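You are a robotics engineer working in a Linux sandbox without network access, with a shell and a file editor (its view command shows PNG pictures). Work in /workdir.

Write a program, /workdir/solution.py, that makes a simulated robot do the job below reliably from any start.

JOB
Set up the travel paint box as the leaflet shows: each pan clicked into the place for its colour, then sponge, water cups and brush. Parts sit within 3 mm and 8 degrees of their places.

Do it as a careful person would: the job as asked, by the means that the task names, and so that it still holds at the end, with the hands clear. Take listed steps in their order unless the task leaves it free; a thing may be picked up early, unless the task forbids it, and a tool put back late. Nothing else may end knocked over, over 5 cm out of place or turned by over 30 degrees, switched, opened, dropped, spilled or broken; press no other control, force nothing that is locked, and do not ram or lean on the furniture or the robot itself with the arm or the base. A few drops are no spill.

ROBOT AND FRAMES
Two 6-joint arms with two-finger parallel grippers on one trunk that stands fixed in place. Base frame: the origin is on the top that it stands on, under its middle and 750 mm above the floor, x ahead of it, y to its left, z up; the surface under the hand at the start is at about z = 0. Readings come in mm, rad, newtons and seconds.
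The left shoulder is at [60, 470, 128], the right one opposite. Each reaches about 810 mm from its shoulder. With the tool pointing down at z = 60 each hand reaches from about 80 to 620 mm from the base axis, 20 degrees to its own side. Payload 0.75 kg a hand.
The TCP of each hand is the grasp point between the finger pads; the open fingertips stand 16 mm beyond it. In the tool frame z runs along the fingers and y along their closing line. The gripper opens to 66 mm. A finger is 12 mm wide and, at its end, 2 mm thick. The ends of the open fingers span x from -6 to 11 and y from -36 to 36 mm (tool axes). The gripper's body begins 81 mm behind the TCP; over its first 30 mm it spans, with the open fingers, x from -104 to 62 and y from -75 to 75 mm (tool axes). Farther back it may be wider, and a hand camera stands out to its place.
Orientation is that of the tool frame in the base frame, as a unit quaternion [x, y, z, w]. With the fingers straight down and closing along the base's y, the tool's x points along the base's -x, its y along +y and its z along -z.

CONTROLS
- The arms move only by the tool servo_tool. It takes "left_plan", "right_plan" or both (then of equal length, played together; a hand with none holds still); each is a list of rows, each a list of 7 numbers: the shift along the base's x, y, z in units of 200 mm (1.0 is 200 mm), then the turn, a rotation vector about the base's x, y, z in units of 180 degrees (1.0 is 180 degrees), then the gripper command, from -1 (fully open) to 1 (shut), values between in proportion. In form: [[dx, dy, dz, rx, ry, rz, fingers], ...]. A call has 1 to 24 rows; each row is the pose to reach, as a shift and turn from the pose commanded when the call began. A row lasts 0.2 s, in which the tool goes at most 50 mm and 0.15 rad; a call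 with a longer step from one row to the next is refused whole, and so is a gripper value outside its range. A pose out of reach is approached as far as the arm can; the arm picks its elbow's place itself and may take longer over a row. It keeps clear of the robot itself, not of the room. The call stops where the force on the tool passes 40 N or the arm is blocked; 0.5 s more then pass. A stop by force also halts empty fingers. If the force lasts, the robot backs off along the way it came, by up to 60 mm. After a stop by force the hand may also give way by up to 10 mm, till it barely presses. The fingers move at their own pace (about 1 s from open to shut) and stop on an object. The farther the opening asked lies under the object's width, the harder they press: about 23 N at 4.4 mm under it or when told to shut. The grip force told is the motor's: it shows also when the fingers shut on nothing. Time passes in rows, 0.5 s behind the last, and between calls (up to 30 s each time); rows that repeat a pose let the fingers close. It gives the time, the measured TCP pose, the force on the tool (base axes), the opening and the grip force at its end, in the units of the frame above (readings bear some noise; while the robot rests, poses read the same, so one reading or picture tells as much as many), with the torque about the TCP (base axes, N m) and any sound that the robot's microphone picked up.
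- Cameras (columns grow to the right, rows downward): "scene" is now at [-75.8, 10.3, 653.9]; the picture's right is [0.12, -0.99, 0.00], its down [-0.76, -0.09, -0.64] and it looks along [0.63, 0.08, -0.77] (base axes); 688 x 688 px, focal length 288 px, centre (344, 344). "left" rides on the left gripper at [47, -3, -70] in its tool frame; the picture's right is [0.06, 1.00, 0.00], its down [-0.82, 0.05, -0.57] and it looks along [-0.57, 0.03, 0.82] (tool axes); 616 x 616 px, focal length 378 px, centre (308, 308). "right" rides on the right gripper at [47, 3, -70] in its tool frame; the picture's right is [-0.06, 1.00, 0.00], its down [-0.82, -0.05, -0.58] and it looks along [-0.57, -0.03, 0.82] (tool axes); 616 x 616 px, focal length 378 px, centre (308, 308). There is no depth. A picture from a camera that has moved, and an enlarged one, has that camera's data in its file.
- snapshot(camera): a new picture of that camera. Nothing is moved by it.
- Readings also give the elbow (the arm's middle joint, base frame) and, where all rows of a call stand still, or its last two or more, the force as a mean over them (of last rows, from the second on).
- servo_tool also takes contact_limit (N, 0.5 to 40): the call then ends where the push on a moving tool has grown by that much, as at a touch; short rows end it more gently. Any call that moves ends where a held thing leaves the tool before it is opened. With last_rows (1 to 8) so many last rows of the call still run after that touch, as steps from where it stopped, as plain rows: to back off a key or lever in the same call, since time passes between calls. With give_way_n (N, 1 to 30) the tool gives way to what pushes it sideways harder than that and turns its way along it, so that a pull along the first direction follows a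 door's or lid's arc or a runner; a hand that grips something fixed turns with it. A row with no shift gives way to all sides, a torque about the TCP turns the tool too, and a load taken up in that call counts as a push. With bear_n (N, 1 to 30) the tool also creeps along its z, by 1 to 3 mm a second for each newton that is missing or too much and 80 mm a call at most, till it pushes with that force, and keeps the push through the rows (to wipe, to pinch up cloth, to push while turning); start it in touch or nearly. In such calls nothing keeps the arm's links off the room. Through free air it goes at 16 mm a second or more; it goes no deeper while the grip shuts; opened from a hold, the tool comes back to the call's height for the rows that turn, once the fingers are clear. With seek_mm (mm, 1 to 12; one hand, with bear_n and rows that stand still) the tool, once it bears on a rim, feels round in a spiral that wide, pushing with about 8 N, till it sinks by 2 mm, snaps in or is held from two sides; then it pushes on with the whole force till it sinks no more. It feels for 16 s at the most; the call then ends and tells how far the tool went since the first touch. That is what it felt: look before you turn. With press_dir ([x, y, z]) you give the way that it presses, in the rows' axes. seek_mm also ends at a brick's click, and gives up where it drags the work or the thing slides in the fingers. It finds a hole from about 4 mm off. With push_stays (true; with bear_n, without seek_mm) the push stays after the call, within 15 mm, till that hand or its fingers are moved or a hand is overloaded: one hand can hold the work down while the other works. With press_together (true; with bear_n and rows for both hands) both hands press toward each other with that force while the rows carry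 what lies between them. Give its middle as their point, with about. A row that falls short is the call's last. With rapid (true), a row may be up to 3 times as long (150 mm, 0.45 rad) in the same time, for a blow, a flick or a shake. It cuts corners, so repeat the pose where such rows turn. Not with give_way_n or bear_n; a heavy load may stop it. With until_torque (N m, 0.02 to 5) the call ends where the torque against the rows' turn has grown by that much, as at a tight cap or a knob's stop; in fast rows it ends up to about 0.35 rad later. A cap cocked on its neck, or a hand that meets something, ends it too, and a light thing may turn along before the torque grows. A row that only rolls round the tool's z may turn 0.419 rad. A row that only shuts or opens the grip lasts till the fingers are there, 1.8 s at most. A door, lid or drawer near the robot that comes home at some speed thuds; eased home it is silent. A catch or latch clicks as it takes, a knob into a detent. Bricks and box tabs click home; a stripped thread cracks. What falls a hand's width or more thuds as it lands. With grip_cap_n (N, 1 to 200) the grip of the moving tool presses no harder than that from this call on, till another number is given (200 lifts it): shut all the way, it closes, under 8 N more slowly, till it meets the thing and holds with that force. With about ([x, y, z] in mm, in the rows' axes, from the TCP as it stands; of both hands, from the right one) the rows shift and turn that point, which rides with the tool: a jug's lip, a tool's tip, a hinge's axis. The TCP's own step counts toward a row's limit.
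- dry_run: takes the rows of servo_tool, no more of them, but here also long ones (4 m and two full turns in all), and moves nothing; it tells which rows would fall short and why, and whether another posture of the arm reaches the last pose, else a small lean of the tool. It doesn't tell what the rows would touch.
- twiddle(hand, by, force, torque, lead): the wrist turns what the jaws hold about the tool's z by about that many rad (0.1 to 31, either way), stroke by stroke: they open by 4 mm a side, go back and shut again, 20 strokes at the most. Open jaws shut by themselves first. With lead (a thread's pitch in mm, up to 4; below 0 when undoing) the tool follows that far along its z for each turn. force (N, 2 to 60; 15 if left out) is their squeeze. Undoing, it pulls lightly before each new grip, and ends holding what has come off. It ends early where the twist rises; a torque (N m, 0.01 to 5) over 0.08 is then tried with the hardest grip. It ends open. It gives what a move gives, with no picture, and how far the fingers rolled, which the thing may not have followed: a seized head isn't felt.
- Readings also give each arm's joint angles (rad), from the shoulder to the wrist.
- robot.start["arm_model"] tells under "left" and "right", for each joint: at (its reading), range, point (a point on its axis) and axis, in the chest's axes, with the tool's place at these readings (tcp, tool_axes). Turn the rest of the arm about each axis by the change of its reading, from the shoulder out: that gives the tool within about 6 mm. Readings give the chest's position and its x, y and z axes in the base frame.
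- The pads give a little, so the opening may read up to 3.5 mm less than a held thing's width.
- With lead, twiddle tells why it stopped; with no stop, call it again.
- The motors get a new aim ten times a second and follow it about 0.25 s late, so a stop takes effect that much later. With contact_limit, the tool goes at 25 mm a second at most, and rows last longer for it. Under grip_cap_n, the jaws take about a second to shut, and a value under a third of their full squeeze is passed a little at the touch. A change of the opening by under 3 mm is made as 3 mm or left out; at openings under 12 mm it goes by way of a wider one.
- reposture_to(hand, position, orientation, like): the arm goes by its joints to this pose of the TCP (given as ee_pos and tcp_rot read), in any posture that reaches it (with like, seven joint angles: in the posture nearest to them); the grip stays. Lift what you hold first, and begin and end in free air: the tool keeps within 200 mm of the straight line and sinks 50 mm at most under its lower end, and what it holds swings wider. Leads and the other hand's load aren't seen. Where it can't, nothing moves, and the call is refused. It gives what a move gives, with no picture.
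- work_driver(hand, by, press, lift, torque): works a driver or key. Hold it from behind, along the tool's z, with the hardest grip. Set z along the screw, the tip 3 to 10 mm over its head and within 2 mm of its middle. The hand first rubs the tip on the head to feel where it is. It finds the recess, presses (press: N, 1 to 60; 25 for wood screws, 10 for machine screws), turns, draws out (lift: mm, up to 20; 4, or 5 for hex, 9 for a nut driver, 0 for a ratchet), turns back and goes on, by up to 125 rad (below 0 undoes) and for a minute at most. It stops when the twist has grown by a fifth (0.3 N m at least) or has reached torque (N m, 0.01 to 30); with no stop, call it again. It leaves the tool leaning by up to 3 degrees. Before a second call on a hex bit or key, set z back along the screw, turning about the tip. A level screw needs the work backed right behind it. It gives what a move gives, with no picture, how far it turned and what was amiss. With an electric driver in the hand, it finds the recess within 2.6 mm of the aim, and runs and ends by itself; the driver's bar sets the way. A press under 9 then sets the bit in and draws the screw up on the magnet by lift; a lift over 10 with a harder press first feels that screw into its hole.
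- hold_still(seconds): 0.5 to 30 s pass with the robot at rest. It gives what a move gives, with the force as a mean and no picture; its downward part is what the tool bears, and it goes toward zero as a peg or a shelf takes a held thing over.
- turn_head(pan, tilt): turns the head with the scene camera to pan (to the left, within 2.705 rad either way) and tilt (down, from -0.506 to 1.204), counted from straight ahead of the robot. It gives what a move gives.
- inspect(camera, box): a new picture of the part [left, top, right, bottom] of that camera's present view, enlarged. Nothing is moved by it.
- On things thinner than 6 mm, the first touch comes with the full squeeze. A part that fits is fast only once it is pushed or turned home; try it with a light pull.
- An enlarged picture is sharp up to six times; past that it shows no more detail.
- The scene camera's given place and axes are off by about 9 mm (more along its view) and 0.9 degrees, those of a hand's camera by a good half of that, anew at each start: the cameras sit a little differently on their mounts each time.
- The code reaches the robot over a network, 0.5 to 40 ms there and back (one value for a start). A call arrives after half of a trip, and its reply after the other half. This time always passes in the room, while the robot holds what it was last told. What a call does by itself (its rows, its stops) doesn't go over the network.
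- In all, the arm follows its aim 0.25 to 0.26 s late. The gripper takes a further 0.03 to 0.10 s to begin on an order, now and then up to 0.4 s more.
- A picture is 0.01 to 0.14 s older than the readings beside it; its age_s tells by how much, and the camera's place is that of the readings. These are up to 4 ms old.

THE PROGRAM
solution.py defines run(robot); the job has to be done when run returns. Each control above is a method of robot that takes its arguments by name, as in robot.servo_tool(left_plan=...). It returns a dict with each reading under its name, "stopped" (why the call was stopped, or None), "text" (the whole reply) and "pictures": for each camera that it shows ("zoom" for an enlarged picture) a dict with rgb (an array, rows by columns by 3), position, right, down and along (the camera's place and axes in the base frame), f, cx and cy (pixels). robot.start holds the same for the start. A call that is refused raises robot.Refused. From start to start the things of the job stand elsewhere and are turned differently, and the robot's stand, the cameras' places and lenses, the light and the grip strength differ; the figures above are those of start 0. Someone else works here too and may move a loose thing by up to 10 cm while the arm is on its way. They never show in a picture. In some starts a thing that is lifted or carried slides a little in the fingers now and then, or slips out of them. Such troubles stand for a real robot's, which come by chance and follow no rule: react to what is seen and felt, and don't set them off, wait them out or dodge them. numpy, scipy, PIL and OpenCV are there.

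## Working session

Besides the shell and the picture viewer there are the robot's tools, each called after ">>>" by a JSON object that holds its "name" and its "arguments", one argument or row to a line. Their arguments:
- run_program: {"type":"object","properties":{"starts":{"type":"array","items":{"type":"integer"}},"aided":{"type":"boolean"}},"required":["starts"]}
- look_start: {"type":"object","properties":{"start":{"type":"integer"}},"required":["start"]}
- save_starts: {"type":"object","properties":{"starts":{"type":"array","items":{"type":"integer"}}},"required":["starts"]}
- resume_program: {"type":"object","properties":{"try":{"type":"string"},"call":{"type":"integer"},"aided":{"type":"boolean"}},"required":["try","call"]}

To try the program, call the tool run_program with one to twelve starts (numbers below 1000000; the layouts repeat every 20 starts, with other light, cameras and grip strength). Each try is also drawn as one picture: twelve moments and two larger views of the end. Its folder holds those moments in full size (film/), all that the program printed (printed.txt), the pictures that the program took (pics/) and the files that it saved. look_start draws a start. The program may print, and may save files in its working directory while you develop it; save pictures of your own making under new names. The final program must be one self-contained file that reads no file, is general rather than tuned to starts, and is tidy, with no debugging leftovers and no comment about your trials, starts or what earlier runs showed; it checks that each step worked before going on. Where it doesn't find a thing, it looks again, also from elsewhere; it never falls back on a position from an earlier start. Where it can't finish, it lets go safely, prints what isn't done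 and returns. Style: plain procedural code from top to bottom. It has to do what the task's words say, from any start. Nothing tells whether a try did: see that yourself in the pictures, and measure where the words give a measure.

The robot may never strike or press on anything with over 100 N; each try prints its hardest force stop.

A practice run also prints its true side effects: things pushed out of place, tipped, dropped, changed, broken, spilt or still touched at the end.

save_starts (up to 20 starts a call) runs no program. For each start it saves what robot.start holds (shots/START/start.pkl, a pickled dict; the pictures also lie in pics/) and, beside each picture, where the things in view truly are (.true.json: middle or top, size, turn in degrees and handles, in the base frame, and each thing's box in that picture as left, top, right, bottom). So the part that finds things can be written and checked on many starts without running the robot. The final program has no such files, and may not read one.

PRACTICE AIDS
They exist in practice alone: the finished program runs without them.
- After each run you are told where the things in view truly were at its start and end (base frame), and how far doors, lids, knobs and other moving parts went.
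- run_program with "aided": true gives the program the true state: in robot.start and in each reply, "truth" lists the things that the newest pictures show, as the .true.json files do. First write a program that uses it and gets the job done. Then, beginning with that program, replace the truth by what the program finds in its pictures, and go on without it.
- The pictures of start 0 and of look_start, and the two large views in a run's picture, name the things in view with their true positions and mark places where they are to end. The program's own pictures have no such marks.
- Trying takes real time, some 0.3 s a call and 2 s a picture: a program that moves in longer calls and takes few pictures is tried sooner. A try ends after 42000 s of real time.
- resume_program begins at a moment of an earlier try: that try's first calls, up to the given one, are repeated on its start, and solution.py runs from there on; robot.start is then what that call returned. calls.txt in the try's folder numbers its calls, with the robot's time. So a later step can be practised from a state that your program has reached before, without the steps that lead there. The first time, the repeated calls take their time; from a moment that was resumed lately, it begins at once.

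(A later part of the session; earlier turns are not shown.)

```bash
cd /workdir && for d in runs/018_* runs/019_* runs/020_*; do echo "=== $d"; awk '/PICK sponge .*final/{f=1} f&&/held pic|box \[|move |gap 22|seated/{print} /INSTALL sponge/{exit} f&&/seated/{exit}' $d/trace.txt | sed 's/share.*len [0-9]*//; s/  */ /g' | awk '/gap 22/{print l1; print l2; print l3; print; g=1; next} g&&/seated/{print} {l1=l2; l2=l3; l3=$0} /held/{n++} END{print " lowers", n}'| cut -c1-120 | tr '\n' '|' ; echo; done
```

```text
=== runs/018_start42
 held pic 112 [ 0.1 0.1 2.6 -0.1 -7.6 1.5] gap 12.6| box [-0.1 -0.1 -0.9 -0.8 -0.4 -0.1] | move True [ 0.5 0.8 1.4 0.1 -0.1 -0.1] F [-0.6 0.6 3.9] z 41| gap 22 -> 21.6 0.1| seated? sponge True [ 0.4 0.3 -0.8 0.8 -1.1 0.9] col 0.09| lowers 2|
=== runs/018_start44
 held pic 113 [-0.5 0.4 1.7 0.4 -8.1 -0. ] gap 12.0| box [-0. -0.2 -0.2 -0.9 -0.5 -0.1] | move True [-0. -0.2 1.6 0. -0.1 0.1] F [ 0.5 -1. 3.7] z 40| gap 22 -> 22.0 0.1| seated? sponge True [-0.2 -0.4 -0.4 0.2 -0.5 0.1] col 0.04| lowers 2|
=== runs/018_start46
 held pic 120 [ -0.1 -0.1 2.5 -0.1 -11.6 1.5] gap 12.2| box [-0.7 0.6 0.6 0.4 -0.2 -0.2] | move True [ 0.6 0.2 1.4 -0.2 -0.1 -0.1] F [ 0.7 -0.6 2.9] z 46| gap 22 -> 22.0 0.0| seated? sponge True [ 0.4 -0.1 -1.1 0. -1.1 0.8] col 0.09| lowers 2|
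=== runs/018_start47
 held pic 102 [-0.5 0.6 1.7 0.6 -4.4 0.4] gap 13.0| box [ 0.1 -0.5 0.3 -1. -0.5 0. ] | move True [-0.3 0. 1.1 -0.2 -0.1 0.1] F [-0.1 0.3 6.6] z 41| gap 22 -> 21.9 0.1| seated? sponge True [-0.1 -0.3 -0. 0.3 -0.1 0.1] col 0.09| lowers 2|
=== runs/018_start48
 held pic 112 [ 5.9 0.2 2.5 0.2 -15.8 -0.2] gap 12.5| box [-0.6 -0.3 -0.1 -0.4 -0.4 -0.1] | move True [-1.4 -0.8 -0.1 0.1 0.2 0. ] F [-0.5 0.2 3.4] z 48| gap 22 -> 21.7 0.0| seated? sponge True [ 0.4 -0.2 0.3 0.5 -0.5 -0.2] col 0.06| lowers 2|
=== runs/018_start49
 held pic 101 [ 0.1 0.2 0.9 0.2 -11.1 1.4] gap 12.2| box [ 0. -0.1 -0.1 -0.6 -0.6 -0.1] | move True [ 0.2 -0.4 1.8 -0.2 -0.1 -0.1] F [-1. -0.9 3.2] z 40| gap 22 -> 22.4 0.2| seated? sponge True [ 0.5 -0.4 -0.4 0.2 -0.5 0.1] col 0.05| lowers 2|
=== runs/019_start50
 held pic 99 [ 1.7 -0.2 -4.5 0.4 -2.8 -0.2] gap 12.0| box [-0.2 -0.2 0.1 -0.7 -0.2 -0.1] | move True [-0.8 -1.5 3.1 -0.3 -0.3 -0.3] F [-1.5 1. 10.8] z 36| gap 22 -> 21.8 0.0| seated? sponge True [ 0.6 -0.3 0.2 0.6 -0.7 -0.1] col 0.01| lowers 2|
=== runs/019_start51
 held pic 115 [ 1.9 0. -3.4 0.1 -1. 0. ] gap 12.5| box [ 0.2 0.2 0.2 -0.9 -0.4 0.1] | move True [ 0.2 -0.1 2.9 -0.3 -0.1 -0.1] F [-0.2 0. 7.8] z 37| gap 22 -> 21.4 0.0| seated? sponge True [ 0.5 -0.6 -0.1 -0. 0.1 0. ] col 0.04| lowers 2|
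=== runs/019_start52
 held pic 112 [-0.3 -0. -0. 0.1 -1.1 -0.3] gap 12.6| box [ 0.4 -0.3 -0.2 -0.8 -0.2 0. ] | move True [-0.3 -0.6 2.8 -0.2 -0.2 -0.1] F [ 0.3 -0.4 8.2] z 39| gap 22 -> 21.6 0.0| seated? sponge True [-0.1 -0.1 1.5 0.4 0.7 -0. ] col 0.08| lowers 2|
=== runs/019_start53
 held pic 104 [ 1.2 0. -1.8 0.1 -2.7 -0.1] gap 12.2| box [ 0.4 0. -0.3 -1.1 -0.3 0.1] | move True [ 0.5 -0.8 2.7 -0.4 -0.3 0.2] F [ 0.5 -0.2 8. ] z 37| gap 22 -> 21.6 0.1| seated? sponge True [ 0.1 -0.8 -0.9 0. -0.6 0. ] col 0.05| lowers 2|
=== runs/019_start54
 held pic 106 [-1.6 -0. -0.4 0.1 -0.9 -0.2] gap 11.5| box [-0. 0. 0.3 0.9 0.1 -0. ] | move True [-0.1 0.2 0.6 -0. 0. 0. ] F [ 1.1 -1.5 4.9] z 39| gap 22 -> 21.6 0.1| seated? sponge True [ 0.1 0.5 -0.4 -0.4 -0.7 0.1] col 0.09| lowers 2|
=== runs/019_start55
 held pic 117 [ 2. 0. -2.8 0.1 0. -0.2] gap 12.4| box [ 0. 0.1 -0.1 -0.8 -0.3 0.1] | move True [ 0.9 -0.7 2.5 -0.1 -0.1 -0.1] F [-0.8 0.9 6.4] z 38| gap 22 -> 21.4 0.1| seated? sponge True [ 0.5 -0.6 -0.2 -0.2 0.2 0. ] col 0.10| lowers 2|
=== runs/019_start56
 held pic 110 [-0.8 -0. -1.6 0.1 0.1 -0.3] gap 12.1| box [ 0.5 -0.4 -0.1 -0.9 -0.6 0.3] | move True [ 0.9 -0.2 3.5 -0.1 -0.3 -0.2] F [-0.2 -0.4 9.6] z 38| gap 22 -> 22.2 0.0| seated? sponge True [ 0.6 -0.6 -0.7 0.3 -0. -0. ] col 0.09| lowers 2|
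=== runs/019_start57
 held pic 116 [ 0.2 0. -3.3 -0. 0.7 -0.3] gap 12.2| box [ 0.2 0.1 -0.2 -0.6 -0.6 0.1] | move True [ 0.9 -0.7 3.6 -0.2 -0. -0.1] F [-0.7 2.1 8.3] z 38| gap 22 -> 21.3 0.2| seated? sponge True [ 0.7 0.2 1.5 1. -0.5 -0.1] col 0.01| lowers 2|
=== runs/019_start58
 held pic 164 [ 1.4 -0. -2.9 -0.1 1.1 -0.2] gap 12.5| box [-0. 0.1 0. -0.6 -0.8 0. ] | move True [ 0.2 -0.4 3. -0.2 -0.3 0.1] F [-0.4 0.7 7.5] z 37| gap 22 -> 21.7 0.1| seated? sponge True [ 0.1 0.1 2. 0.8 -0.3 -0.1] col 0.07| lowers 2|
=== runs/019_start59
 held pic 123 [-2.5 -0.2 1.6 0.1 -3.1 -0.7] gap 12.3| box [-0.2 0.1 0.3 -0.9 -0.3 0.3] | move True [-0.1 -0.2 3.1 0.1 -0.2 0.2] F [ 3. 1.2 10.4] z 37| gap 22 -> 21.9 0.0| seated? sponge True [-0.3 -0.3 -1. -0.2 1.1 -0.7] col 0.08| lowers 4|
=== runs/020_start60
 held pic 121 [ 0.3 0. -1.9 0.2 -2.8 0.2] gap 12.7| box [-0.3 0.3 -0.1 -0.8 -0.4 -0.1] | move True [-0.6 -1.6 2.3 -0.2 0. -0.1] F [-1.1 -0.3 7. ] z 38| gap 22 -> 21.6 0.1| seated? sponge True [ 0.4 -0.6 -1.3 0.5 -1.3 0.1] col 0.03| lowers 2|
=== runs/020_start61
 held pic 105 [ 0.4 0. -2.2 0.1 -1.2 -0.1] gap 12.5| box [ 0.1 0.1 -0.5 -0.9 -0.3 0.1] | move True [ 0.4 -0.4 1.9 -0.3 0. -0. ] F [-1.4 1.2 7.6] z 37| gap 22 -> 20.9 0.1| seated? sponge True [ 0.6 0.2 1.3 0.9 -0.3 -0.1] col 0.08| lowers 2|
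=== runs/020_start62
 held pic 115 [ 0.1 0. -1. -0. -0.8 -0.2] gap 11.6| box [-0. 0.2 -0.3 -0.6 -0.6 -0.1] | move True [-0.6 0.1 2.9 -0.1 0.1 -0.1] F [-1.3 0.8 9.7] z 38| gap 22 -> 21.6 0.6| seated? sponge True [ 0.1 -0.2 0.6 0.5 0. 0.1] col 0.04| lowers 2|
=== runs/020_start63
 held pic 108 [ 0. 0. -1.1 -0. -1.8 -0.5] gap 12.5| box [ 0.2 -0.5 0. -1. -0.3 0.3] | move True [ 0.4 -0.8 2.9 -0. -0.1 -0.1] F [-1.2 1. 8.9] z 37| gap 22 -> 21.1 0.0| seated? sponge True [ 0.4 -0.6 -0.3 -0.3 0.3 -0. ] col 0.08| lowers 2|
=== runs/020_start65
 held pic 106 [ 1.1 -0.2 -7.2 0.5 -19.7 -0.1] gap 11.4| box [-0.2 0.1 0.4 -1. -0.2 -0.1] | move True [ 0.6 0.3 3.6 -0.2 -0.3 -0.2] F [-0.7 2.4 13.5] z 31| gap 22 -> 11.0 0.1| seated? sponge False [ 1.9 2.1 0.6 0.1 -0.8 -0.3] col 0.08| lowers 4|
=== runs/020_start78
 held pic 122 [ 0.8 0. -2.6 0.1 -0.6 -0.2] gap 12.2| box [-0. 0.1 0.3 -0.8 -0.4 0.1] | move True [ 0.6 0.1 1.9 -0.1 -0.1 0. ] F [ 0. -1.2 9.3] z 37| gap 22 -> 22.0 0.1| seated? sponge True [-0.1 -0.2 -0.7 0.1 -0.3 0.3] col 0.10| lowers 2|
=== runs/020_start80
 held pic 131 [ 0.2 -0. -6.6 -0. -7.7 -0. ] gap 12.5| box [ 0.2 0.4 -0.5 -0.8 -0.3 0. ] | move True [ 0.3 -0.4 5.9 -0.3 -0.2 -0. ] F [-2.2 1.9 14.4] z 33| gap 22 -> 22.1 0.1| seated? sponge False [ 0. 0.7 -0.4 -0.2 0.4 -0.7] col 0.26| lowers 6|
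=== runs/020_start98
 held pic 125 [ 1.8 -0. -4.1 0. -0.1 -0.2] gap 12.6| box [-0.2 0.3 0.1 -0.8 -0.5 0.2] | move True [ 0.4 -0. 3.1 -0.4 -0.2 0.1] F [-0.7 0.5 9.3] z 36| gap 22 -> 21.7 0.1| seated? sponge True [ 0.3 -0.3 -0.8 0.7 -0.5 0.2] col 0.06| lowers 2|
```

```bash
cd /workdir && cat src/p2*.py src/p4*.py
```

```text
# ---------------------------------------------------------------- what the things look like
# A model is a table of short edge pieces. Its columns: place, piece vector, the way to the
# brighter side (zero if unknown), the normals of the two faces that meet there, and its sort.

MARKING, OUTLINE, RIB, GROOVE, CREASE = range(5)
NONE = np.zeros(3)


def line(a, b, sort, face=EZ, other=None, bright=NONE, spacing=3.0):
    a, b = np.array(a, float), np.array(b, float)
    n = max(1, int(round(np.linalg.norm(b - a) / spacing)))
    rest = np.r_[(b - a) / n, bright, face, face if other is None else other, sort]
    return np.c_[a + np.outer((np.arange(n) + 0.5) / n, b - a), np.tile(rest, (n, 1))]


def circle(centre, radius, sort, pieces, face=(0, 1), bright=(0, 0)):
    """A circle round z. The face's normal and the brighter side are given as (outward, upward)."""
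    ways = [np.array([np.cos(a), np.sin(a), 0]) for a in np.linspace(0, 2 * np.pi, pieces + 1)]
    return np.vstack([line(centre + radius * a, centre + radius * b, sort, face[0] * a + face[1] * EZ,
                           bright=bright[0] * a + bright[1] * EZ, spacing=9) for a, b in zip(ways, ways[1:])])


def moved_model(T, model):
    vectors = model[:, 3:15].reshape(-1, 4, 3) @ T[:3, :3].T
    return np.c_[apply(T, model[:, :3]), vectors.reshape(-1, 12), model[:, 15]]


def block_model(size, sort, rounding=0.0, spacing=3.0):
    """The twelve edges of a block; a rounded edge is made of three."""
    half, rows = np.array(size) / 2, []
    bounds = np.linspace(0, np.pi / 2, 4 if rounding else 2)
    for i in range(3):
        along, u, v = np.roll(np.eye(3), -i, 0)
        for a, b in ((u, v), (u, -v), (-u, v), (-u, -v)):
            faces = np.outer(np.cos(bounds), a) + np.outer(np.sin(bounds), b)
            for face, other in zip(faces, faces[1:]):
                middle = (a + b) * (half - rounding) + rounding * unit(face + other)
                rows.append(line(middle - 0.93 * along * half, middle + 0.93 * along * half,
                                 sort, face, other, spacing=spacing))
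    return np.vstack(rows)


def round_model(profile, facets, spacing=3.0):
    """The outline of a body turned about z, from its (radius, z) profile, bottom to top."""
    rows, step = [], 2 * np.pi / facets
    path = np.array([(0, profile[0][1])] + list(profile) + [(0, profile[-1][1])], float)
    slopes = unit(np.diff(path, axis=0))
    for angle in np.arange(facets) * step:
        def at(r, z, a):
            return np.array([r * np.cos(angle + a), r * np.sin(angle + a), z])

        def normal(i, a):
            return at(slopes[i, 1], -slopes[i, 0], a)

        for i in (1, len(path) - 2):
            rows.append(line(at(*path[i], -step / 2), at(*path[i], step / 2), OUTLINE,
                             normal(i - 1, 0), normal(i, 0), spacing=9))
        for i in np.nonzero(np.diff(path[:, 1]) > 3)[0]:
            rows.append(line(at(*path[i], 0), at(*path[i + 1], 0), OUTLINE,
                             normal(i, -step / 2), normal(i, step / 2), spacing=spacing))
    return np.vstack(rows)


def block_patches(size, faces):
    """Points on these faces of a block, each with its normal; they miss the writing on a pan's label."""
    inner = np.array([(x, y, z) for x in (-0.6, 0, 0.6) for y in (-0.85, -0.72, 0.72, 0.85) for z in (-0.1, 0.1, 0.3)])
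    return np.unique([np.r_[np.where(face, face, p) * size / 2, face] for face in faces for p in inner], axis=0)


def round_patches(rings):
    """Points on rings round z, each ring given as radius, height and the (outward, upward) normal."""
    return np.array([np.r_[R @ (r, 0, z), R @ (out, 0, up)] for r, z, out, up in rings for R in spins(12)])


def pan_model(white):
    """A white body with paint sunk into its top and a label round it; both hardly show on the white pan."""
    half = np.array((9.5, 15, 6))
    rows = [block_model((19, 30, 11.9), OUTLINE)] + white * [block_model((18.5, 29.6, 11.5), CREASE)]
    for out, along in ((EX, EY), (-EX, EY), (EY, EX), (-EY, EX)):
        a, b = (out - along) * half + 1.2 * along, (out + along) * half - 1.2 * along
        if white:
            rows.append(line(a + 5.45 * EZ - 1.15 * out, b + 5.45 * EZ - 1.15 * out, GROOVE, EZ, 0.6 * EZ - 0.8 * out))
        else:
            rows.append(line(a + 6 * EZ - out, b + 6 * EZ - out, MARKING, bright=out))
            rows += [line(a + z * EZ, b + z * EZ, MARKING, out, bright=np.sign(z) * EZ) for z in (-3.0, 4.05)]
    return np.vstack(rows)


def sponge_model():
    return np.vstack([block_model((16.1, 76.4, 20), OUTLINE, 1.8, 4), block_model((15.6, 75.2, 19.6), CREASE, 0, 4)])


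def cup_model():
    return np.vstack([round_model([(17.2, -14.05), (17.3, 11.9), (17.75, 11.9), (17.75, 14.05)], 36),
                      circle(14.05 * EZ, 15.55, MARKING, 36, bright=(1, 0))])


def brush_model():
    """The brush along z, with its bristles up. But for its ferrule, it is darker than what lies behind."""
    profile = [(3.5, -71), (4.2, -69), (4.3, -8), (4.1, 22), (3.2, 48.5), (3.25, 53), (2.7, 59), (1.5, 65), (0.2, 71)]
    outline = round_model(profile, 18, 4)
    dark = (np.abs(outline[:, 2:3] - 35) > 13.5) & (outline[:, 2:3] > -70)
    outline[:, 6:9] = dark * unit(outline[:, 9:12] + outline[:, 12:15])
    return np.vstack([outline, circle(22 * EZ, 4.3, MARKING, 12, (1, 0), (0, 1)),
                      circle(48.5 * EZ, 3.2, MARKING, 12, (1, 0), (0, -1))])


def finger_model(gap):
    rows = []
    for s in (1, -1):
        tip_out, back, tip_in, tip_far, inner = (np.array(P) * (1, s, 1) + (0, s * gap / 2, 0) for P in (
            (9, 1.45, 16), (14.9, 15.3, -14.6), (9, -0.1, 16), (-1, -0.1, 16), (-12.1, 3, -14.6)))
        for p, q, bright, n in ((tip_out, back, EX, 12), (tip_in, tip_far, -s * EY, 8), (tip_far, inner, -s * EY, 12)):
            rows.append(line(p + 0.08 * (q - p), q + 0.08 * (p - q), MARKING, -EZ, bright=bright,
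                             spacing=0.84 * np.linalg.norm(q - p) / n))
    return np.vstack(rows)


def hand_points():
    """Points all over a shut hand in its tool frame, each with the side to which it opens."""
    sections = np.array([(-81, -36, 28, 3, 42), (-14.6, -12.1, 14.9, 3, 15.3), (16, -1, 9, 0, 1.6)]).T
    rows = []
    for z in (16, 13, 10, 6, 1, -6, -14.6, -30, -50, -81):
        x0, x1, y0, y1 = (np.interp(z, sections[0], column) for column in sections[1:])
        rows += [(x, s * y, z, s) for x in (x0, (x0 + x1) / 2, x1) for y in (y0, y1) for s in (1, -1)]
    rows += [(x, y, -81, 0) for x in (-104, 62) for y in np.linspace(-75, 75, 9)]
    rows += [(x, y, -81, 0) for x in (-70, -35, 0, 30) for y in (-75, 75)]
    rows += [(x, y, -115, 0) for x in (-104, 62) for y in (-75, 75)]
    rows += [(x, y, z, 0) for x, z in ((64, -58), (77, -77)) for y in (-24, 0, 24)]
    return np.array(rows + [(*p, 0) for p in prism(50, -240, -170, 6)])


def finger_solids(gap):
    return [solid(HAND[HAND[:, 3] == s, :3] + s * (gap / 2 - 0.75) * EY) for s in (1, -1)]


def box_model():
    """The ridges of the box. Its frame: the middle of its floor, at the height of the pockets' ribs."""
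    rows = []
    for s in (1, -1):
        for i in range(7):
            y = 4.3 + 23 * (i - 3)
            rows.append(line((s * 13.6, y, 0), (s * 40.8, y, 0), RIB, spacing=4))
        for x in (10.5, 43.9):
            rows.append(line((s * x, -64.8, 0.3), (s * x, 73.2, 0.3), RIB, spacing=4))
        rows.append(line((-35.5, 95 + s * 9.8, 2.9), (35.5, 95 + s * 9.8, 2.9), RIB, spacing=4))
        rows.append(line((s * 39.9, 88, 2.9), (s * 39.9, 102, 2.9), RIB))
        rows.append(circle(np.array([s * 27.2, -93.35, 2.15]), 19, RIB, 28))
        rows.append(line((s * 60.5, -113, 9.15), (s * 60.5, 113, 9.15), RIB, spacing=6))
        rows.append(line((-54, s * 118.9, 9.15), (54, s * 118.9, 9.15), RIB, spacing=5))
    return np.vstack(rows)


HAND = hand_points()
TIP = np.array([4.0, 0, 16])
BOX_MODEL = box_model()
RIB_LEVEL = 18.0


# ---------------------------------------------------------------- moving the arms
# "Read" angles are those that the motors tell; true poses are corrected by the calibration.
# The aim is the pose last commanded; the joints trail it by their friction and their load.

LOWEST = np.array([-3.0, -1.78, 0.45, -3.0, 0.3, -3.0])
HIGHEST = np.array([3.0, 1.18, 3.0, 3.0, 2.15, 3.0])
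COMPLIANCE = np.array([7, 4, 4, 12, 9, 60]) / 1000


def read_pose(cell, hand):
    reply = cell["reply"]
    return pose(Rotation.from_quat(reply[hand + "_tcp_rot"]).as_matrix(), reply[hand + "_ee_pos"])


def read_angles(cell, hand):
    """The joint angles, refined by the tool pose, which reads finer than they do."""
    q = np.delete(np.array(cell["reply"][hand + "_joint angles"], float), 2)
    now, J = forward(hand, q)
    weight = np.array([1, 1, 1, 200, 200, 200])
    J = J * weight[:, None]
    return q + np.linalg.solve(J.T @ J + 25 * np.eye(6), J.T @ (difference(read_pose(cell, hand), now) * weight))


def weight_torques(hand, q):
    """The torque (N m) that the arm's own weight puts on each joint."""
    T, J = forward(hand, q)
    torques = -0.9 * (J[2] + np.cross(J[3:].T, -110 * T[:3, 2])[:, 2])
    fore = 0.45 * 300 * np.sin(q[1] + q[2])
    torques[1:3] += fore + 1.2 * (59.55 * np.cos(q[1]) + 300 * np.sin(q[1])), fore
    return torques * 0.00981


def true_pose(cell, hand):
    q, errors = read_angles(cell, hand), cell[hand]["errors"]
    return forward(hand, q + errors[:6] + errors[6:12] * weight_torques(hand, q))[0]


def angles_for(cell, hand, T):
    """The read angles at which the tool truly has the pose T; None if it can't."""
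    q, errors = backward(hand, T), cell[hand]["errors"]
    q = q - errors[:6] - errors[6:12] * weight_torques(hand, q)
    return q if (q > LOWEST).all() and (q < HIGHEST).all() else None


def lag(arm, hand, q):
    """How far the aim must lead the joints, given the ways (+1 or -1) in which they last moved."""
    load = weight_torques(hand, q)[1]
    usual = np.array([0, -3.5 - 2.45 * load, -8, 0, 0, 0]) + arm["ways"] * (4, 12 + 1.1 * abs(load), 9.5, 4, 5, 5)
    return usual / 1000 + np.where(arm["ways"] > 0, *arm["trim"])


def send(cell, control, **arguments):
    """Calls a control and counts the clicks that it hears. Gives the reply, or None if it is refused."""
    try:
        reply = getattr(cell["robot"], control)(**arguments)
    except cell["robot"].Refused:
        return None
    heard = str(reply.get("heard"))
    cell["clicks"] += ("snap" in heard) - ("pop" in heard)
    if "left_ee_pos" in reply:
        cell["reply"] = reply
    return reply


def reset_aim(cell, hand):
    """Goes by the joints to where the tool is, after which the aim is known."""
    T = cell[hand]["aim"] = read_pose(cell, hand)
    send(cell, "reposture_to", hand=hand, position=T[:3, 3].tolist(), like=list(cell["reply"][hand + "_joint angles"]),
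         orientation=Rotation.from_matrix(T[:3, :3]).as_quat().tolist())


def rows_for(arm, poses):
    return [(difference(T, arm["aim"]) / (200, 200, 200, np.pi, np.pi, np.pi)).tolist() + [arm["grip"]] for T in poses]


def play(cell, hand, aims, hold=0, **options):
    """Runs the aim through these joint angles. Where that is cut short, the hand rises and False is returned."""
    arm = cell[hand]
    poses = []
    for a, b in zip([backward(hand, arm["aim"])] + list(aims), aims):
        step = difference(forward(hand, b)[0], forward(hand, a)[0])
        n = int(max(np.linalg.norm(step[:3]) / 46, np.linalg.norm(step[3:]) / 0.135)) + 1
        poses += [forward(hand, a + (b - a) * (i + 1) / n)[0] for i in range(n)]
    poses += poses[-1:] * hold
    for first in range(0, len(poses), 24):
        part = poses[first:first + 24]
        reply = send(cell, "servo_tool", **{hand + "_plan": rows_for(arm, part)}, **options)
        if reply is None:
            return False
        arm["aim"] = part[-1]
        if reply["stopped"] or "out of reach" in reply["text"]:
            send(cell, "servo_tool", **{hand + "_plan": rows_for(arm, [shifted(part[-1], z * EZ) for z in (15, 35, 55)])})
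            reset_aim(cell, hand)
            return False
    return True


def straight(hand, q0, q1, pace):
    """Joint angles that take the tool in a straight line between two postures."""
    A, B = forward(hand, q0)[0], forward(hand, q1)[0]
    n = int(max(np.linalg.norm(B[:3, 3] - A[:3, 3]) / pace, np.abs(q1 - q0).max() * 300 / pace)) + 1
    path = []
    for t in np.arange(1, n + 1) / n:
        between = (1 - t) * q0 + t * q1
        z = unit((1 - t) * A[:3, 2] + t * B[:3, 2])
        x = unit(np.cross(EY, z))
        q = backward(hand, pose(np.c_[x, np.cross(z, x), z], (1 - t) * A[:3, 3] + t * B[:3, 3]))
        path.append(between if np.isnan(q).any() else np.minimum(np.r_[q[:5], between[5]], HIGHEST))
    return path


def follow(cell, hand, path):
    """Takes the joints along a path of read angles, leading each by its lag, which it learns as it goes."""
    arm = cell[hand]
    turning, aims = read_angles(cell, hand), []
    for q in path:
        moves = np.where((q - turning) * arm["ways"] > 0, True, np.abs(q - turning) > 0.002)
        arm["ways"] = np.where(moves, np.sign(q - turning), arm["ways"])
        turning = np.where(moves, q, turning)
        aims.append(q + lag(arm, hand, q))
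    if not play(cell, hand, aims, hold=3):
        return False
    if np.linalg.norm(cell["reply"][hand + "_wrist_force"]) < 4.5:
        miss = np.clip(path[-1] - read_angles(cell, hand), -0.008, 0.008)
        arm["trim"] += 0.15 * miss * [arm["ways"] > 0, arm["ways"] < 0]
    return True


def move_to(cell, hand, poses, pace):
    """Takes the tool in straight lines through these true poses, pace mm a row."""
    stations = [read_angles(cell, hand)] + [angles_for(cell, hand, T) for T in poses]
    if any(q is None for q in stations):
        return False
    return follow(cell, hand, [q for a, b in zip(stations, stations[1:]) for q in straight(hand, a, b, pace)])


def push_down(cell, hand, q, force):
    """Bends the soft joints from the posture q so that the fingertips bear straight down with this force."""
    arm, (T, J) = cell[hand], forward(hand, q)
    torques = -force / 1000 * (J[2] + np.cross(J[3:].T, T[:3, :3] @ TIP)[:, 2])
    arm["ways"] = np.where(np.abs(torques) > 0.03 * force, np.sign(torques), arm["ways"])
    start, end = backward(hand, arm["aim"]), q + lag(arm, hand, q) + COMPLIANCE * torques
    return play(cell, hand, np.linspace(start, end, 4)[1:], hold=2)


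def gap_of(cell, hand):
    return cell["reply"][hand + "_finger_gap"]


def set_gap(cell, hand, gap, **options):
    cell[hand]["grip"] = float(np.clip(1 - gap / 33, -1, 1))
    return play(cell, hand, [backward(hand, cell[hand]["aim"])], **options)
```

```bash
cd /workdir && show(){ echo "=== $1 $2"; awk -v n="$2" '$0~"plan "n{f=1} f{print} $0~"INSTALL "n{exit}' runs/$1/trace.txt | grep -v "travel\|clutter" | sed 's/  */ /g' | cut -c1-140; }; show 020_start61 teal; show 020_start60 black; show 020_start62 purple
```

```text
=== 020_start61 teal
 plan teal cpu 0 call 262 t=557
 look pic 79 teal moved [ -2. 2.5 2.2 1.1 0.2 179.8] at [ 230.9 -167.1 21.2] tilt 0 share 0.73 len 180 col 0.18
 gap 32 -> 31.5 0.1
 move True [-0.3 0.3 -0.4 -0. 0.2 -0.3] F [-1.5 -1.6 1.5] z 36
 gap 0 -> 18.3 15.2
 move True [ 0.6 1.2 -2.8 0.4 -0.1 0.3] F [ 0.9 -1. -2.7] z 61
 PICK teal left w19 o32 tilt 30>30 final cost 7.0 gap 18.3
 held pic 80 [ 2.9 -0. -2.7 0.1 2.6 -0. ] share 0.92 len 150 gap 18.3
 box [ 0.2 0.4 0.2 0. -0.2 0.1] share 0.79 len 967
 move True [ 0.9 -0. -0.3 -0.1 0.1 0.2] F [0.6 0.8 2.2] z 42
 held pic 81 [ 2.9 0. -2.8 -0. 2.2 -0.1] share 0.91 len 150 gap 18.3
 box [ 0.1 -0.1 0.3 -0.1 -0.4 0.1] share 0.79 len 841
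 move True [ 0.1 -0.7 4.4 -0.4 -0.1 -0.3] F [ 1.8 2.8 13. ] z 31
 move True [ 0.3 -0.7 -0.2 -0. -0.2 -0.3] F [ 0.5 -0.1 -2.7] z 42
 held pic 82 [ 2.9 0. -2.8 -0. 2.3 -0. ] share 0.92 len 150 gap 18.3
 box [-0.2 0.2 0.6 -0.1 -0.3 -0.1] share 0.79 len 826
 move True [ 0.8 -0.7 4.2 0. -0.1 -0.4] F [ 2.3 1.7 13.9] z 31
 move True [-0.6 0.8 -1.5 0.2 0.3 -0. ] F [ 2.4 -1.4 -3.3] z 42
 held pic 83 [ 2.9 0. -2.8 0.1 3.1 -0. ] share 0.94 len 150 gap 18.3
 box [ 0.1 -0.1 0.4 -0. -0.2 -0. ] share 0.78 len 814
 move True [ 1.6 -0.1 4.3 -0.2 -0.2 -0.2] F [ 2.5 1. 16.6] z 31
 move True [ 2.7 -0.4 2.1 -0. -0.4 0.1] F [-1. 1.4 -1.9] z 43
 held pic 84 [ 2.8 0. -2.8 0.1 1.9 -0.1] share 0.91 len 141 gap 18.0
 box [ 0.3 -0.3 0.6 -0.1 -0.4 0.1] share 0.78 len 870
 move True [ 1.2 -0.4 4.1 -0.5 -0. 0.1] F [-1.1 2.4 8. ] z 31
 move True [ 1.6 -1.4 0.1 -0.1 -0.1 -0.2] F [-0.1 0. -3. ] z 43
 held pic 85 [ 2.9 0. -2.8 0.1 2.6 -0.1] share 0.91 len 141 gap 18.0
 box [-0.3 0.1 0.7 -0.1 -0.3 -0.1] share 0.78 len 844
 move True [ 0. -0.5 4. 0. -0.4 -0.1] F [ 2.6 0.9 14.6] z 31
 gap 25 -> 24.6 0.1
 move True [ 1.1 -1.3 0. -0.1 -0. -0.1] F [ 0.4 0.4 -3.2] z 70
 box [ 0.3 -1.2 0.4 -0.1 -0.3 0.2] share 0.79 len 1085
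 seated? teal True [ 0.1 -0.2 0.7 0.5 0.3 0.1] share 0.94 len 181 col 0.11
 look pic 86 teal SEATED
 box [-0.5 -0.4 0.4 -0.7 -0.4 -0.2] share 0.74 len 1222
 seated? teal True [ 0.1 -0.5 0.9 1.1 0.7 0.1] share 0.91 len 170 col 0.24
 look pic 87 teal SEATED
 move True [ 0.4 -0. 1.9 0. -0.1 0. ] F [-1.3 0.3 11.6] z 43
 !! call 296 t=621 stopped None heard snap
 push 14 True F [ 1.4 -2.7 17.9] [-0.1 0.4 -1.4 -0.1 0.2 -0.2]
 move True [ 0.7 0.4 0.4 -0.3 0. 0. ] F [ 0.3 0.1 -2.5] z 68
 CLICK teal True
== INSTALL teal True cpu 3 real 767
=== 020_start60 black
 plan black cpu 0 call 253 t=610
 look pic 83 black moved [ 1.5 1.8 0.7 -4.3 -5.4 -3.8] at [ 261.7 -230.9 14. ] tilt 30 share 0.86 len 161 col 0.10
 gap 32 -> 32.2 0.2
 move True [-0. -0.7 0.1 -0.3 -0.1 0.1] F [ 1.1 -0.5 2.2] z 33
 gap 0 -> 18.4 16.1
 move True [ 0.4 0. -0.2 0. -0.1 0. ] F [ 0.2 -0.4 -4. ] z 58
 PICK black right w19 o32 tilt 21>10 final cost 3.2 gap 18.4
 held pic 84 [-0.9 -0.1 -0.1 -0.6 -5.6 0.3] share 0.77 len 137 gap 18.4
 box [-0.2 0.4 0.7 -0.2 0.2 -0.1] share 0.75 len 870
 move True [-0.3 -0.8 0.4 0.1 0.2 -0.3] F [ 2.4 7.6 -0.9] z 50
 held pic 85 [-0.2 -0. 0.3 -1. 0.7 0.1] share 0.88 len 137 gap 18.4
 box [-0.1 0.3 0.5 -0.1 0.5 0.1] share 0.75 len 739
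 move True [-0.4 0.1 2. 0.2 -0. 0. ] F [0.7 0.8 5.3] z 39
 gap 25 -> 25.3 0.0
 move True [ 0.4 -2.7 -0.9 -0.3 0.1 -0.2] F [-0.6 -0.7 -2.3] z 73
 box [-0.1 0.3 0.6 -0.1 0.3 0.1] share 0.75 len 899
 seated? black True [-0.2 -0.1 0.4 1.6 -2.2 0.3] share 0.76 len 163 col 0.27
 look pic 86 black SEATED
 box [ 0.4 0.5 0.6 -0.3 0.2 0.1] share 0.77 len 819
 seated? black False [-1.4 -0.2 1.4 0.6 6.9 0.8] share 0.93 len 181 col 0.12
 look pic 87 black moved [ -0.3 0.2 1.2 -1.6 0.8 -177.4] at [274.5 38. 23. ] tilt 1 share 0.85 len 205 col 0.11
 CLICK black False
 plan black cpu 0 call 274 t=663
 box [-0.1 0.3 0.7 -0.1 -0.1 -0.2] share 0.74 len 1020
 seated? black False [-1.2 -0.3 1.3 -0.1 8. 0.8] share 0.86 len 209 col 0.18
 look pic 88 black moved [ -1.6 0.2 1.6 1.1 -0.3 177.7] at [272.9 38.2 24.6] tilt 0 share 0.72 len 185 col 0.14
 gap 32 -> 32.4 0.0
 move True [ 0.3 1.3 1.4 -0. -0.1 0.1] F [ 1.2 -1.1 2.2] z 44
 gap 0 -> 18.2 15.6
 move True [-0.5 0.2 -0.5 0.1 -0.1 0.1] F [ 0.2 -1.5 -2.3] z 69
 PICK black left w19 o32 tilt 0>0 final cost 0.3 gap 18.2
 held pic 89 [-1.8 0.1 0.3 1.2 9.5 0.3] share 0.82 len 164 gap 18.2
 box [-0.1 0.2 0.8 -0.2 -0.2 -0. ] share 0.75 len 828
 move True [-0.1 -1.1 -0. 0.1 0.1 0.1] F [ 2.6 -5.3 -0.6] z 53
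 held pic 90 [-1.6 -0.2 -0.5 0.9 9.5 -0.4] share 0.80 len 162 gap 18.2
 box [-0.1 -0.2 1.2 0.2 0. 0.2] share 0.75 len 733
 move True [-0.1 -0.5 1.7 -0.2 0.1 -0.1] F [ 0.2 -1.6 8.2] z 41
 gap 25 -> 25.3 0.2
 move True [ 0.8 0.6 -0.1 0.2 0.2 0. ] F [-0.5 -0.2 -3.2] z 77
 box [ 0. -1.4 0.7 -0.1 0.1 -0.1] share 0.73 len 1096
 seated? black True [ 0.3 0.3 0.4 -1.1 -0.2 -0.1] share 0.91 len 171 col 0.24
 look pic 91 black SEATED
 box [ 0.1 0.1 0.9 -0.2 0.3 0.4] share 0.76 len 848
 seated? black True [ 0.1 0.6 0.5 0.1 -0.8 -0.1] share 0.90 len 169 col 0.11
 look pic 92 black SEATED
 move True [-0.5 1.1 1.3 -0.1 0. -0. ] F [-0.6 -1.1 1.6] z 44
 !! call 292 t=696 stopped None heard snap
 push 14 True F [-0.1 -4.3 20.1] [-0.2 0. -1.2 -0. 0. -0.2]
 move True [ 1.5 -0.5 0.3 0.1 0. -0. ] F [-0.5 -0.1 -2.6] z 69
 CLICK black True
== INSTALL black True cpu 5 real 869
=== 020_start62 purple
 plan purple cpu 0 call 57 t=121
 look pic 30 purple moved [ -0.8 1.4 -0.7 -3.1 1.4 -179.9] at [ 383.6 -208.9 18.3] tilt 1 share 0.96 len 183 col 0.18
 gap 32 -> 32.0 0.0
 move True [ 0.1 -0.9 -0.2 -0.2 -0.1 0.1] F [1.2 0. 0.9] z 37
 gap 0 -> 18.0 17.2
 move True [ 1.3 -0.2 -0.7 0. -0.3 -0.1] F [-0.3 -0.4 -2.8] z 62
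 PICK purple right w19 o32 tilt 9>10 final cost 2.6 gap 18.0
 held pic 31 [ 0.4 0. -2.9 -0.2 1.5 0.4] share 0.89 len 125 gap 18.0
 box [-0.3 0.3 1. 0.1 0.2 -0. ] share 0.76 len 800
 move True [-1.2 -0.8 -4.2 -0.1 0.3 0.1] F [-1.6 -3.5 1.6] z 47
 held pic 32 [-0.3 -0. -1.9 0.1 -0.9 0.2] share 0.91 len 121 gap 18.0
 box [ 0.1 -0.1 1.2 0.2 0.1 -0.1] share 0.75 len 629
 move True [ 0.6 0.8 1.6 0.2 -0.3 0.2] F [0. 1. 5.6] z 36
 gap 25 -> 25.6 2.8
 !! call 71 t=178 stopped stopped in row 4 (right hand): the held thing left the tool; the commanded pose is now the measured one heard None
 move False [-1.3 -0.9 27.1 -1.4 0.5 -0.3] F [0.8 0. 2.1] z 70
 box [-0.2 -0.9 0.6 0.1 0.2 0.1] share 0.77 len 981
 seated? purple True [ 0.1 0.3 0.8 0.2 0.8 -0.2] share 0.95 len 164 col 0.22
 look pic 33 purple SEATED
 box [ 0.1 0.3 0.9 -0.2 -0.4 -0.2] share 0.72 len 520
 seated? purple True [ 0.1 0.6 0.5 0.6 1. -0.5] share 0.92 len 168 col 0.37
 look pic 34 purple SEATED
 move True [ 1.2 -0.3 0.9 -0. -0. -0.2] F [-1.2 1.8 13.4] z 44
 !! call 81 t=199 stopped None heard snap
 push 14 True F [ 0.2 -2.2 26. ] [-0.8 0.1 -1. -0.1 0.1 -0. ]
 move True [ 0.4 0.2 -2.9 0.1 -0. 0.2] F [-0.9 0.4 -2.3] z 69
 CLICK purple True
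== INSTALL purple True cpu 2 real 321
```

```bash
cd /workdir && cat src/p6*.py; cat dev3.py
```

```text
# ---------------------------------------------------------------- the kit and its surroundings

ACROSS = turn(np.pi / 2 * EZ)
BOARD_LEVEL = 13.0
BOARD = ((-102, -311, -18), (400, 311, -5))
LEAFLET = solid([(226 + d + 152 * t, y, -5 + 263 * t) for d in (0, 8) for y in (-213, 213) for t in (0, 1)])

# In the box's frame: board and leaflet; floor and lid; battens; walls; sponge and cup holders; brush rests.
KIT = [solid(corners(*BOARD)), LEAFLET] + [solid(corners((x0, y0, -5), (x1, y1, top))) for x0, x1, y0, y1, top in (
    (-61, 61, -120, 120, 0), (60, 188, -120, 120, 3),
    (-70, -62, -90, 90, 3), (-40, 40, 120, 129, 3), (-40, 40, -129, -120, 3),
    (-61.7, -59.3, -120, 120, 10), (59.3, 64, -120, 120, 10), (-61, 61, 117.7, 120, 10), (-61, 61, -120, -117.7, 10),
    (-41, 41, 84, 106, 3.3), (-47, 47, -113, -73, 2.6),
    (-8, 8, -5.1, 0.1, 7), (-8, 8, -59.8, -54.6, 7), (165, 183, -222, -213, 5.7), (165, 183, -277, -268, 5.7))]
PRONGS = [solid(corners((x0, y0, -5), (x1, y1, top))) for x0, x1, y0, y1, top in (
    (-8, 8, -5.1, 0.1, 12), (-8, 8, -59.8, -54.6, 12), (165, 183, -222, -213, 13), (165, 183, -277, -268, 13))]

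# In the base frame: the mast, the arms' bases and the wall behind the table.
ROBOT = [solid(prism(52, 0, 60)), solid(np.vstack([prism(35, 0, 90), prism(30, 500, 550) - (130, 0, 0)]))] + [
    solid(prism(radius, 0, top) + (60, y, 0)) for y in (470, -470) for radius, top in ((108, 22), (72, 78), (55, 170))]
WALL = solid(corners((690, -900, 0), (900, 900, 900)))

# The leaflet's steps: the back row, then the front row, each listed from right to left.
ROWS = (("purple", "pink", "red", "orange", "yellow", "white"), ("black", "grey", "brown", "green", "teal", "blue"))

# Red, green and blue of each part, as shares of those of the box.
COLOURS = {"white": (1.22, 1.19, 1.11), "yellow": (1.16, 0.95, 0.13), "orange": (1.11, 0.55, 0.17),
           "red": (0.92, 0.22, 0.19), "pink": (1.16, 0.6, 0.76), "purple": (0.49, 0.3, 0.69),
           "blue": (0.22, 0.38, 0.83), "teal": (0.2, 0.67, 0.67), "green": (0.32, 0.65, 0.23),
           "brown": (0.52, 0.32, 0.22), "grey": (0.61, 0.63, 0.63), "black": (0.23, 0.23, 0.22),
           "sponge": (1.09, 0.92, 0.21), "back cup": (0.59, 0.83, 1.0), "front cup": (0.59, 0.83, 1.0),
           "brush": (0.53, 0.34, 0.29)}

# Of each kind: its edge models, its coloured patches, the corners of its hull, the turns that leave
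# it looking the same, the turns to try when seeking it and the grain (mm) of that search.
KINDS = {
    "pan": {"models": [pan_model(False), pan_model(True)],
            "patches": block_patches((19, 30, 12), (EX, -EX, EY, -EY, EZ)),
            "hull": corners((-9.5, -15, -6), (9.5, 15, 6)), "same": spins(2),
            "turns": turn_grid(14), "grain": 1.6},
    "sponge": {"models": [sponge_model()],
               "patches": block_patches((16, 76, 20), (EX, -EX, EY, -EY, EZ, -EZ)),
               "hull": corners((-8, -38, -10), (8, 38, 10)), "same": spins(2) + [R @ DOWN for R in spins(2)],
               "turns": np.array([R for R in turn_grid(18) if R[2, 2] > -0.1]), "grain": 2.6},
    "cup": {"models": [cup_model()],
            "patches": round_patches([(17, -7, 1, 0), (17, 0, 1, 0), (17, 7, 1, 0), (16.6, 14, 0, 1), (9, -14, 0, -1)]),
            "hull": prism(17.7, -14.3, 14.3), "same": spins(18),
            "turns": turn_grid(1, 10), "grain": 1.6},
    "brush": {"models": [brush_model()],
              "patches": round_patches([(4, z, 1, 0) for z in (-45, -20, 10)]),
              "hull": prism(4.4, -71, 71, 8), "same": spins(24),
              "turns": np.array([R @ turn(a * EY) for R in spins(120) for a in (1.42, 1.57, 1.72)]), "grain": 3.0},
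}
for shape in KINDS.values():
    shape["solid"] = solid(shape["hull"])
    outline = shape["models"][0][shape["models"][0][:, 15] == OUTLINE, :3]
    shape["skin"] = np.random.default_rng(0).permutation(outline)[:200]


def list_things():
    """The parts in the order of the leaflet, each with its place in the box's frame.

    Within a row, the pans beside the brush rests come first, while there is room to hold them by their sides."""
    places = [("pan", row[i], pose(ACROSS, (x, -53.2 + 23 * i, 3.0)))
              for row, x in zip(ROWS, (27.2, -27.2)) for i in (0, 2, 4, 1, 3, 5)]
    places += [("sponge", "sponge", pose(ACROSS, (0, 95, 7))),
               ("cup", "back cup", pose(p=(27.2, -93.35, 11.5))), ("cup", "front cup", pose(p=(-27.2, -93.35, 11.5))),
               ("brush", "brush", pose(turn(-np.pi / 2 * EX), (0, 3, 11.8)))]
    return [{"kind": kind, "name": name, "model": KINDS[kind]["models"][name == "white"], "place": place, "T": None,
             "seated": False, "clicked": kind != "pan", "done": False, "failed": [], "missed_at": []}
            for kind, name, place in places]


def loose_things(cell, but=None):
    return [thing for thing in cell["things"] if not thing["done"] and thing is not but]


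def place_of(cell, thing):
    return cell["box"] @ thing["place"]


def hull_of(thing, grow=0.0):
    return moved_solid(thing["T"], KINDS[thing["kind"]]["solid"] - (0, 0, 0, grow))


def supports(cell):
    """What a thing may lie on: the table first, then the board, the box and the leaflet."""
    return [np.array([[0, 0, 1.0, 0]])] + [moved_solid(cell["box"], planes) for planes in KIT]


def fixed_solids(cell):
    return supports(cell) + [moved_solid(cell["box"], planes) for planes in PRONGS] + ROBOT + [WALL]


def other_solids(cell, thing=None, grow=0.0):
    return [hull_of(other, grow) for other in cell["things"] if other is not thing and other["T"] is not None]


def obstacles(cell, thing=None):
    return fixed_solids(cell) + other_solids(cell, thing) + cell["clutter"]


def solids_near(solids, X, reach):
    """The table, and those of the other solids that come within reach of the points X."""
    middle = X.mean(0)
    reach += np.linalg.norm(X - middle, axis=1).max()
    return solids[:1] + [planes for planes in solids[1:] if clearance(planes, middle) < reach]


def least_clearance(solids, X):
    return np.min([clearance(planes, X).min(-1) for planes in solids], 0)


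def on_board(cell, X, margin=0.0):
    local = apply(inverse(cell["box"]), X)[..., :2]
    return ((local > np.array(BOARD[0][:2]) + margin) & (local < np.array(BOARD[1][:2]) - margin)).all(-1)


def ground(cell, X):
    return np.where(on_board(cell, X), BOARD_LEVEL, 0.0)


def aligned(kind, T, like):
    """A round thing's pose, spun about its axis to be like another."""
    if kind not in ("cup", "brush"):
        return T
    x = unit(np.cross(like[:3, 1], T[:3, 2]))
    return pose(np.c_[x, np.cross(T[:3, 2], x), T[:3, 2]], T[:3, 3])


def squared(kind, T):
    """A round thing's pose, spun about its axis so that its x axis is level."""
    x = np.cross(EZ, T[:3, 2])
    if kind not in ("cup", "brush") or np.linalg.norm(x) < 0.1:
        return T
    return pose(np.c_[unit(x), np.cross(T[:3, 2], unit(x)), T[:3, 2]], T[:3, 3])
from dev2 import *
np.set_printoptions(linewidth=200,suppress=True,precision=2)
_c={}
def runlog(d):
    if d not in _c:
        L=pickle.load(open(d+'/log.pkl','rb')); fs=sorted(glob.glob(d+'/pics/*.png'),key=lambda f:(int(os.path.basename(f).split('_')[0]),f))
        fs=[f for f in fs[3:]]; P=[l for l in L if l['control']=='picture']
        _c[d]=(L,P,fs)
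    return _c[d]
def pic(d,n):
    L,P,fs=runlog(d); l=[l for l in P if l['n']==n][0]
    if len(fs)!=len(P): print('count mismatch',len(fs),len(P))
    p=loadpic(fs[n-3]); v=make_view(p,l['T'] if l['T'] is not None else camera_pose(p)); v['white']=l['white']
    if l['tool'] is not None: v['solids']=[moved_solid(l['tool'],s) for s in finger_solids(l['gap'])]
    cell=dict(box=l['boxpose'],things=l['things'],clutter=[])
    return v,cell,l
def headview(d,last):
    L,P,fs=runlog(d); by={l['n']:l for l in P}; ns=[last]
    while ns[0]-1 in by and by[ns[0]-1]['camera']=='scene' and by[ns[0]-1]['box'] is not None and tuple(by[ns[0]-1]['box'][1::-1])<tuple(by[ns[0]]['box'][1::-1]): ns.insert(0,ns[0]-1)
    v,cell,l=pic(d,ns[0]); ys=sorted({by[n]['box'][1] for n in ns})
    v['rgb']=np.vstack([np.hstack([pic(d,n)[0]['rgb'] for n in ns if by[n]['box'][1]==y]) for y in ys])
    return v,pic(d,last)[1],ns
def bareview(d):
    L,P,fs=runlog(d); first=[l['n'] for l in P if l['camera']!='scene'][0]; v=headview(d,first-1)[0]
    c=pickle.load(open(d+'/cell.pkl','rb')); v['T']=c['head']['T']; v['white']=c['head']['white']; return v
def thing(cell,name): return [t for t in cell['things'] if t['name']==name][0]
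def D(A,B): return difference(A,B)*[1,1,1,57.3,57.3,57.3]
if __name__=='__main__':
    import sys
    d=glob.glob('runs/'+sys.argv[1]+'*')[0]
    show([np.uint8(pic(d,int(n))[0]['rgb']) for n in sys.argv[2:]],3,None if len(sys.argv)<6 else 500)
```

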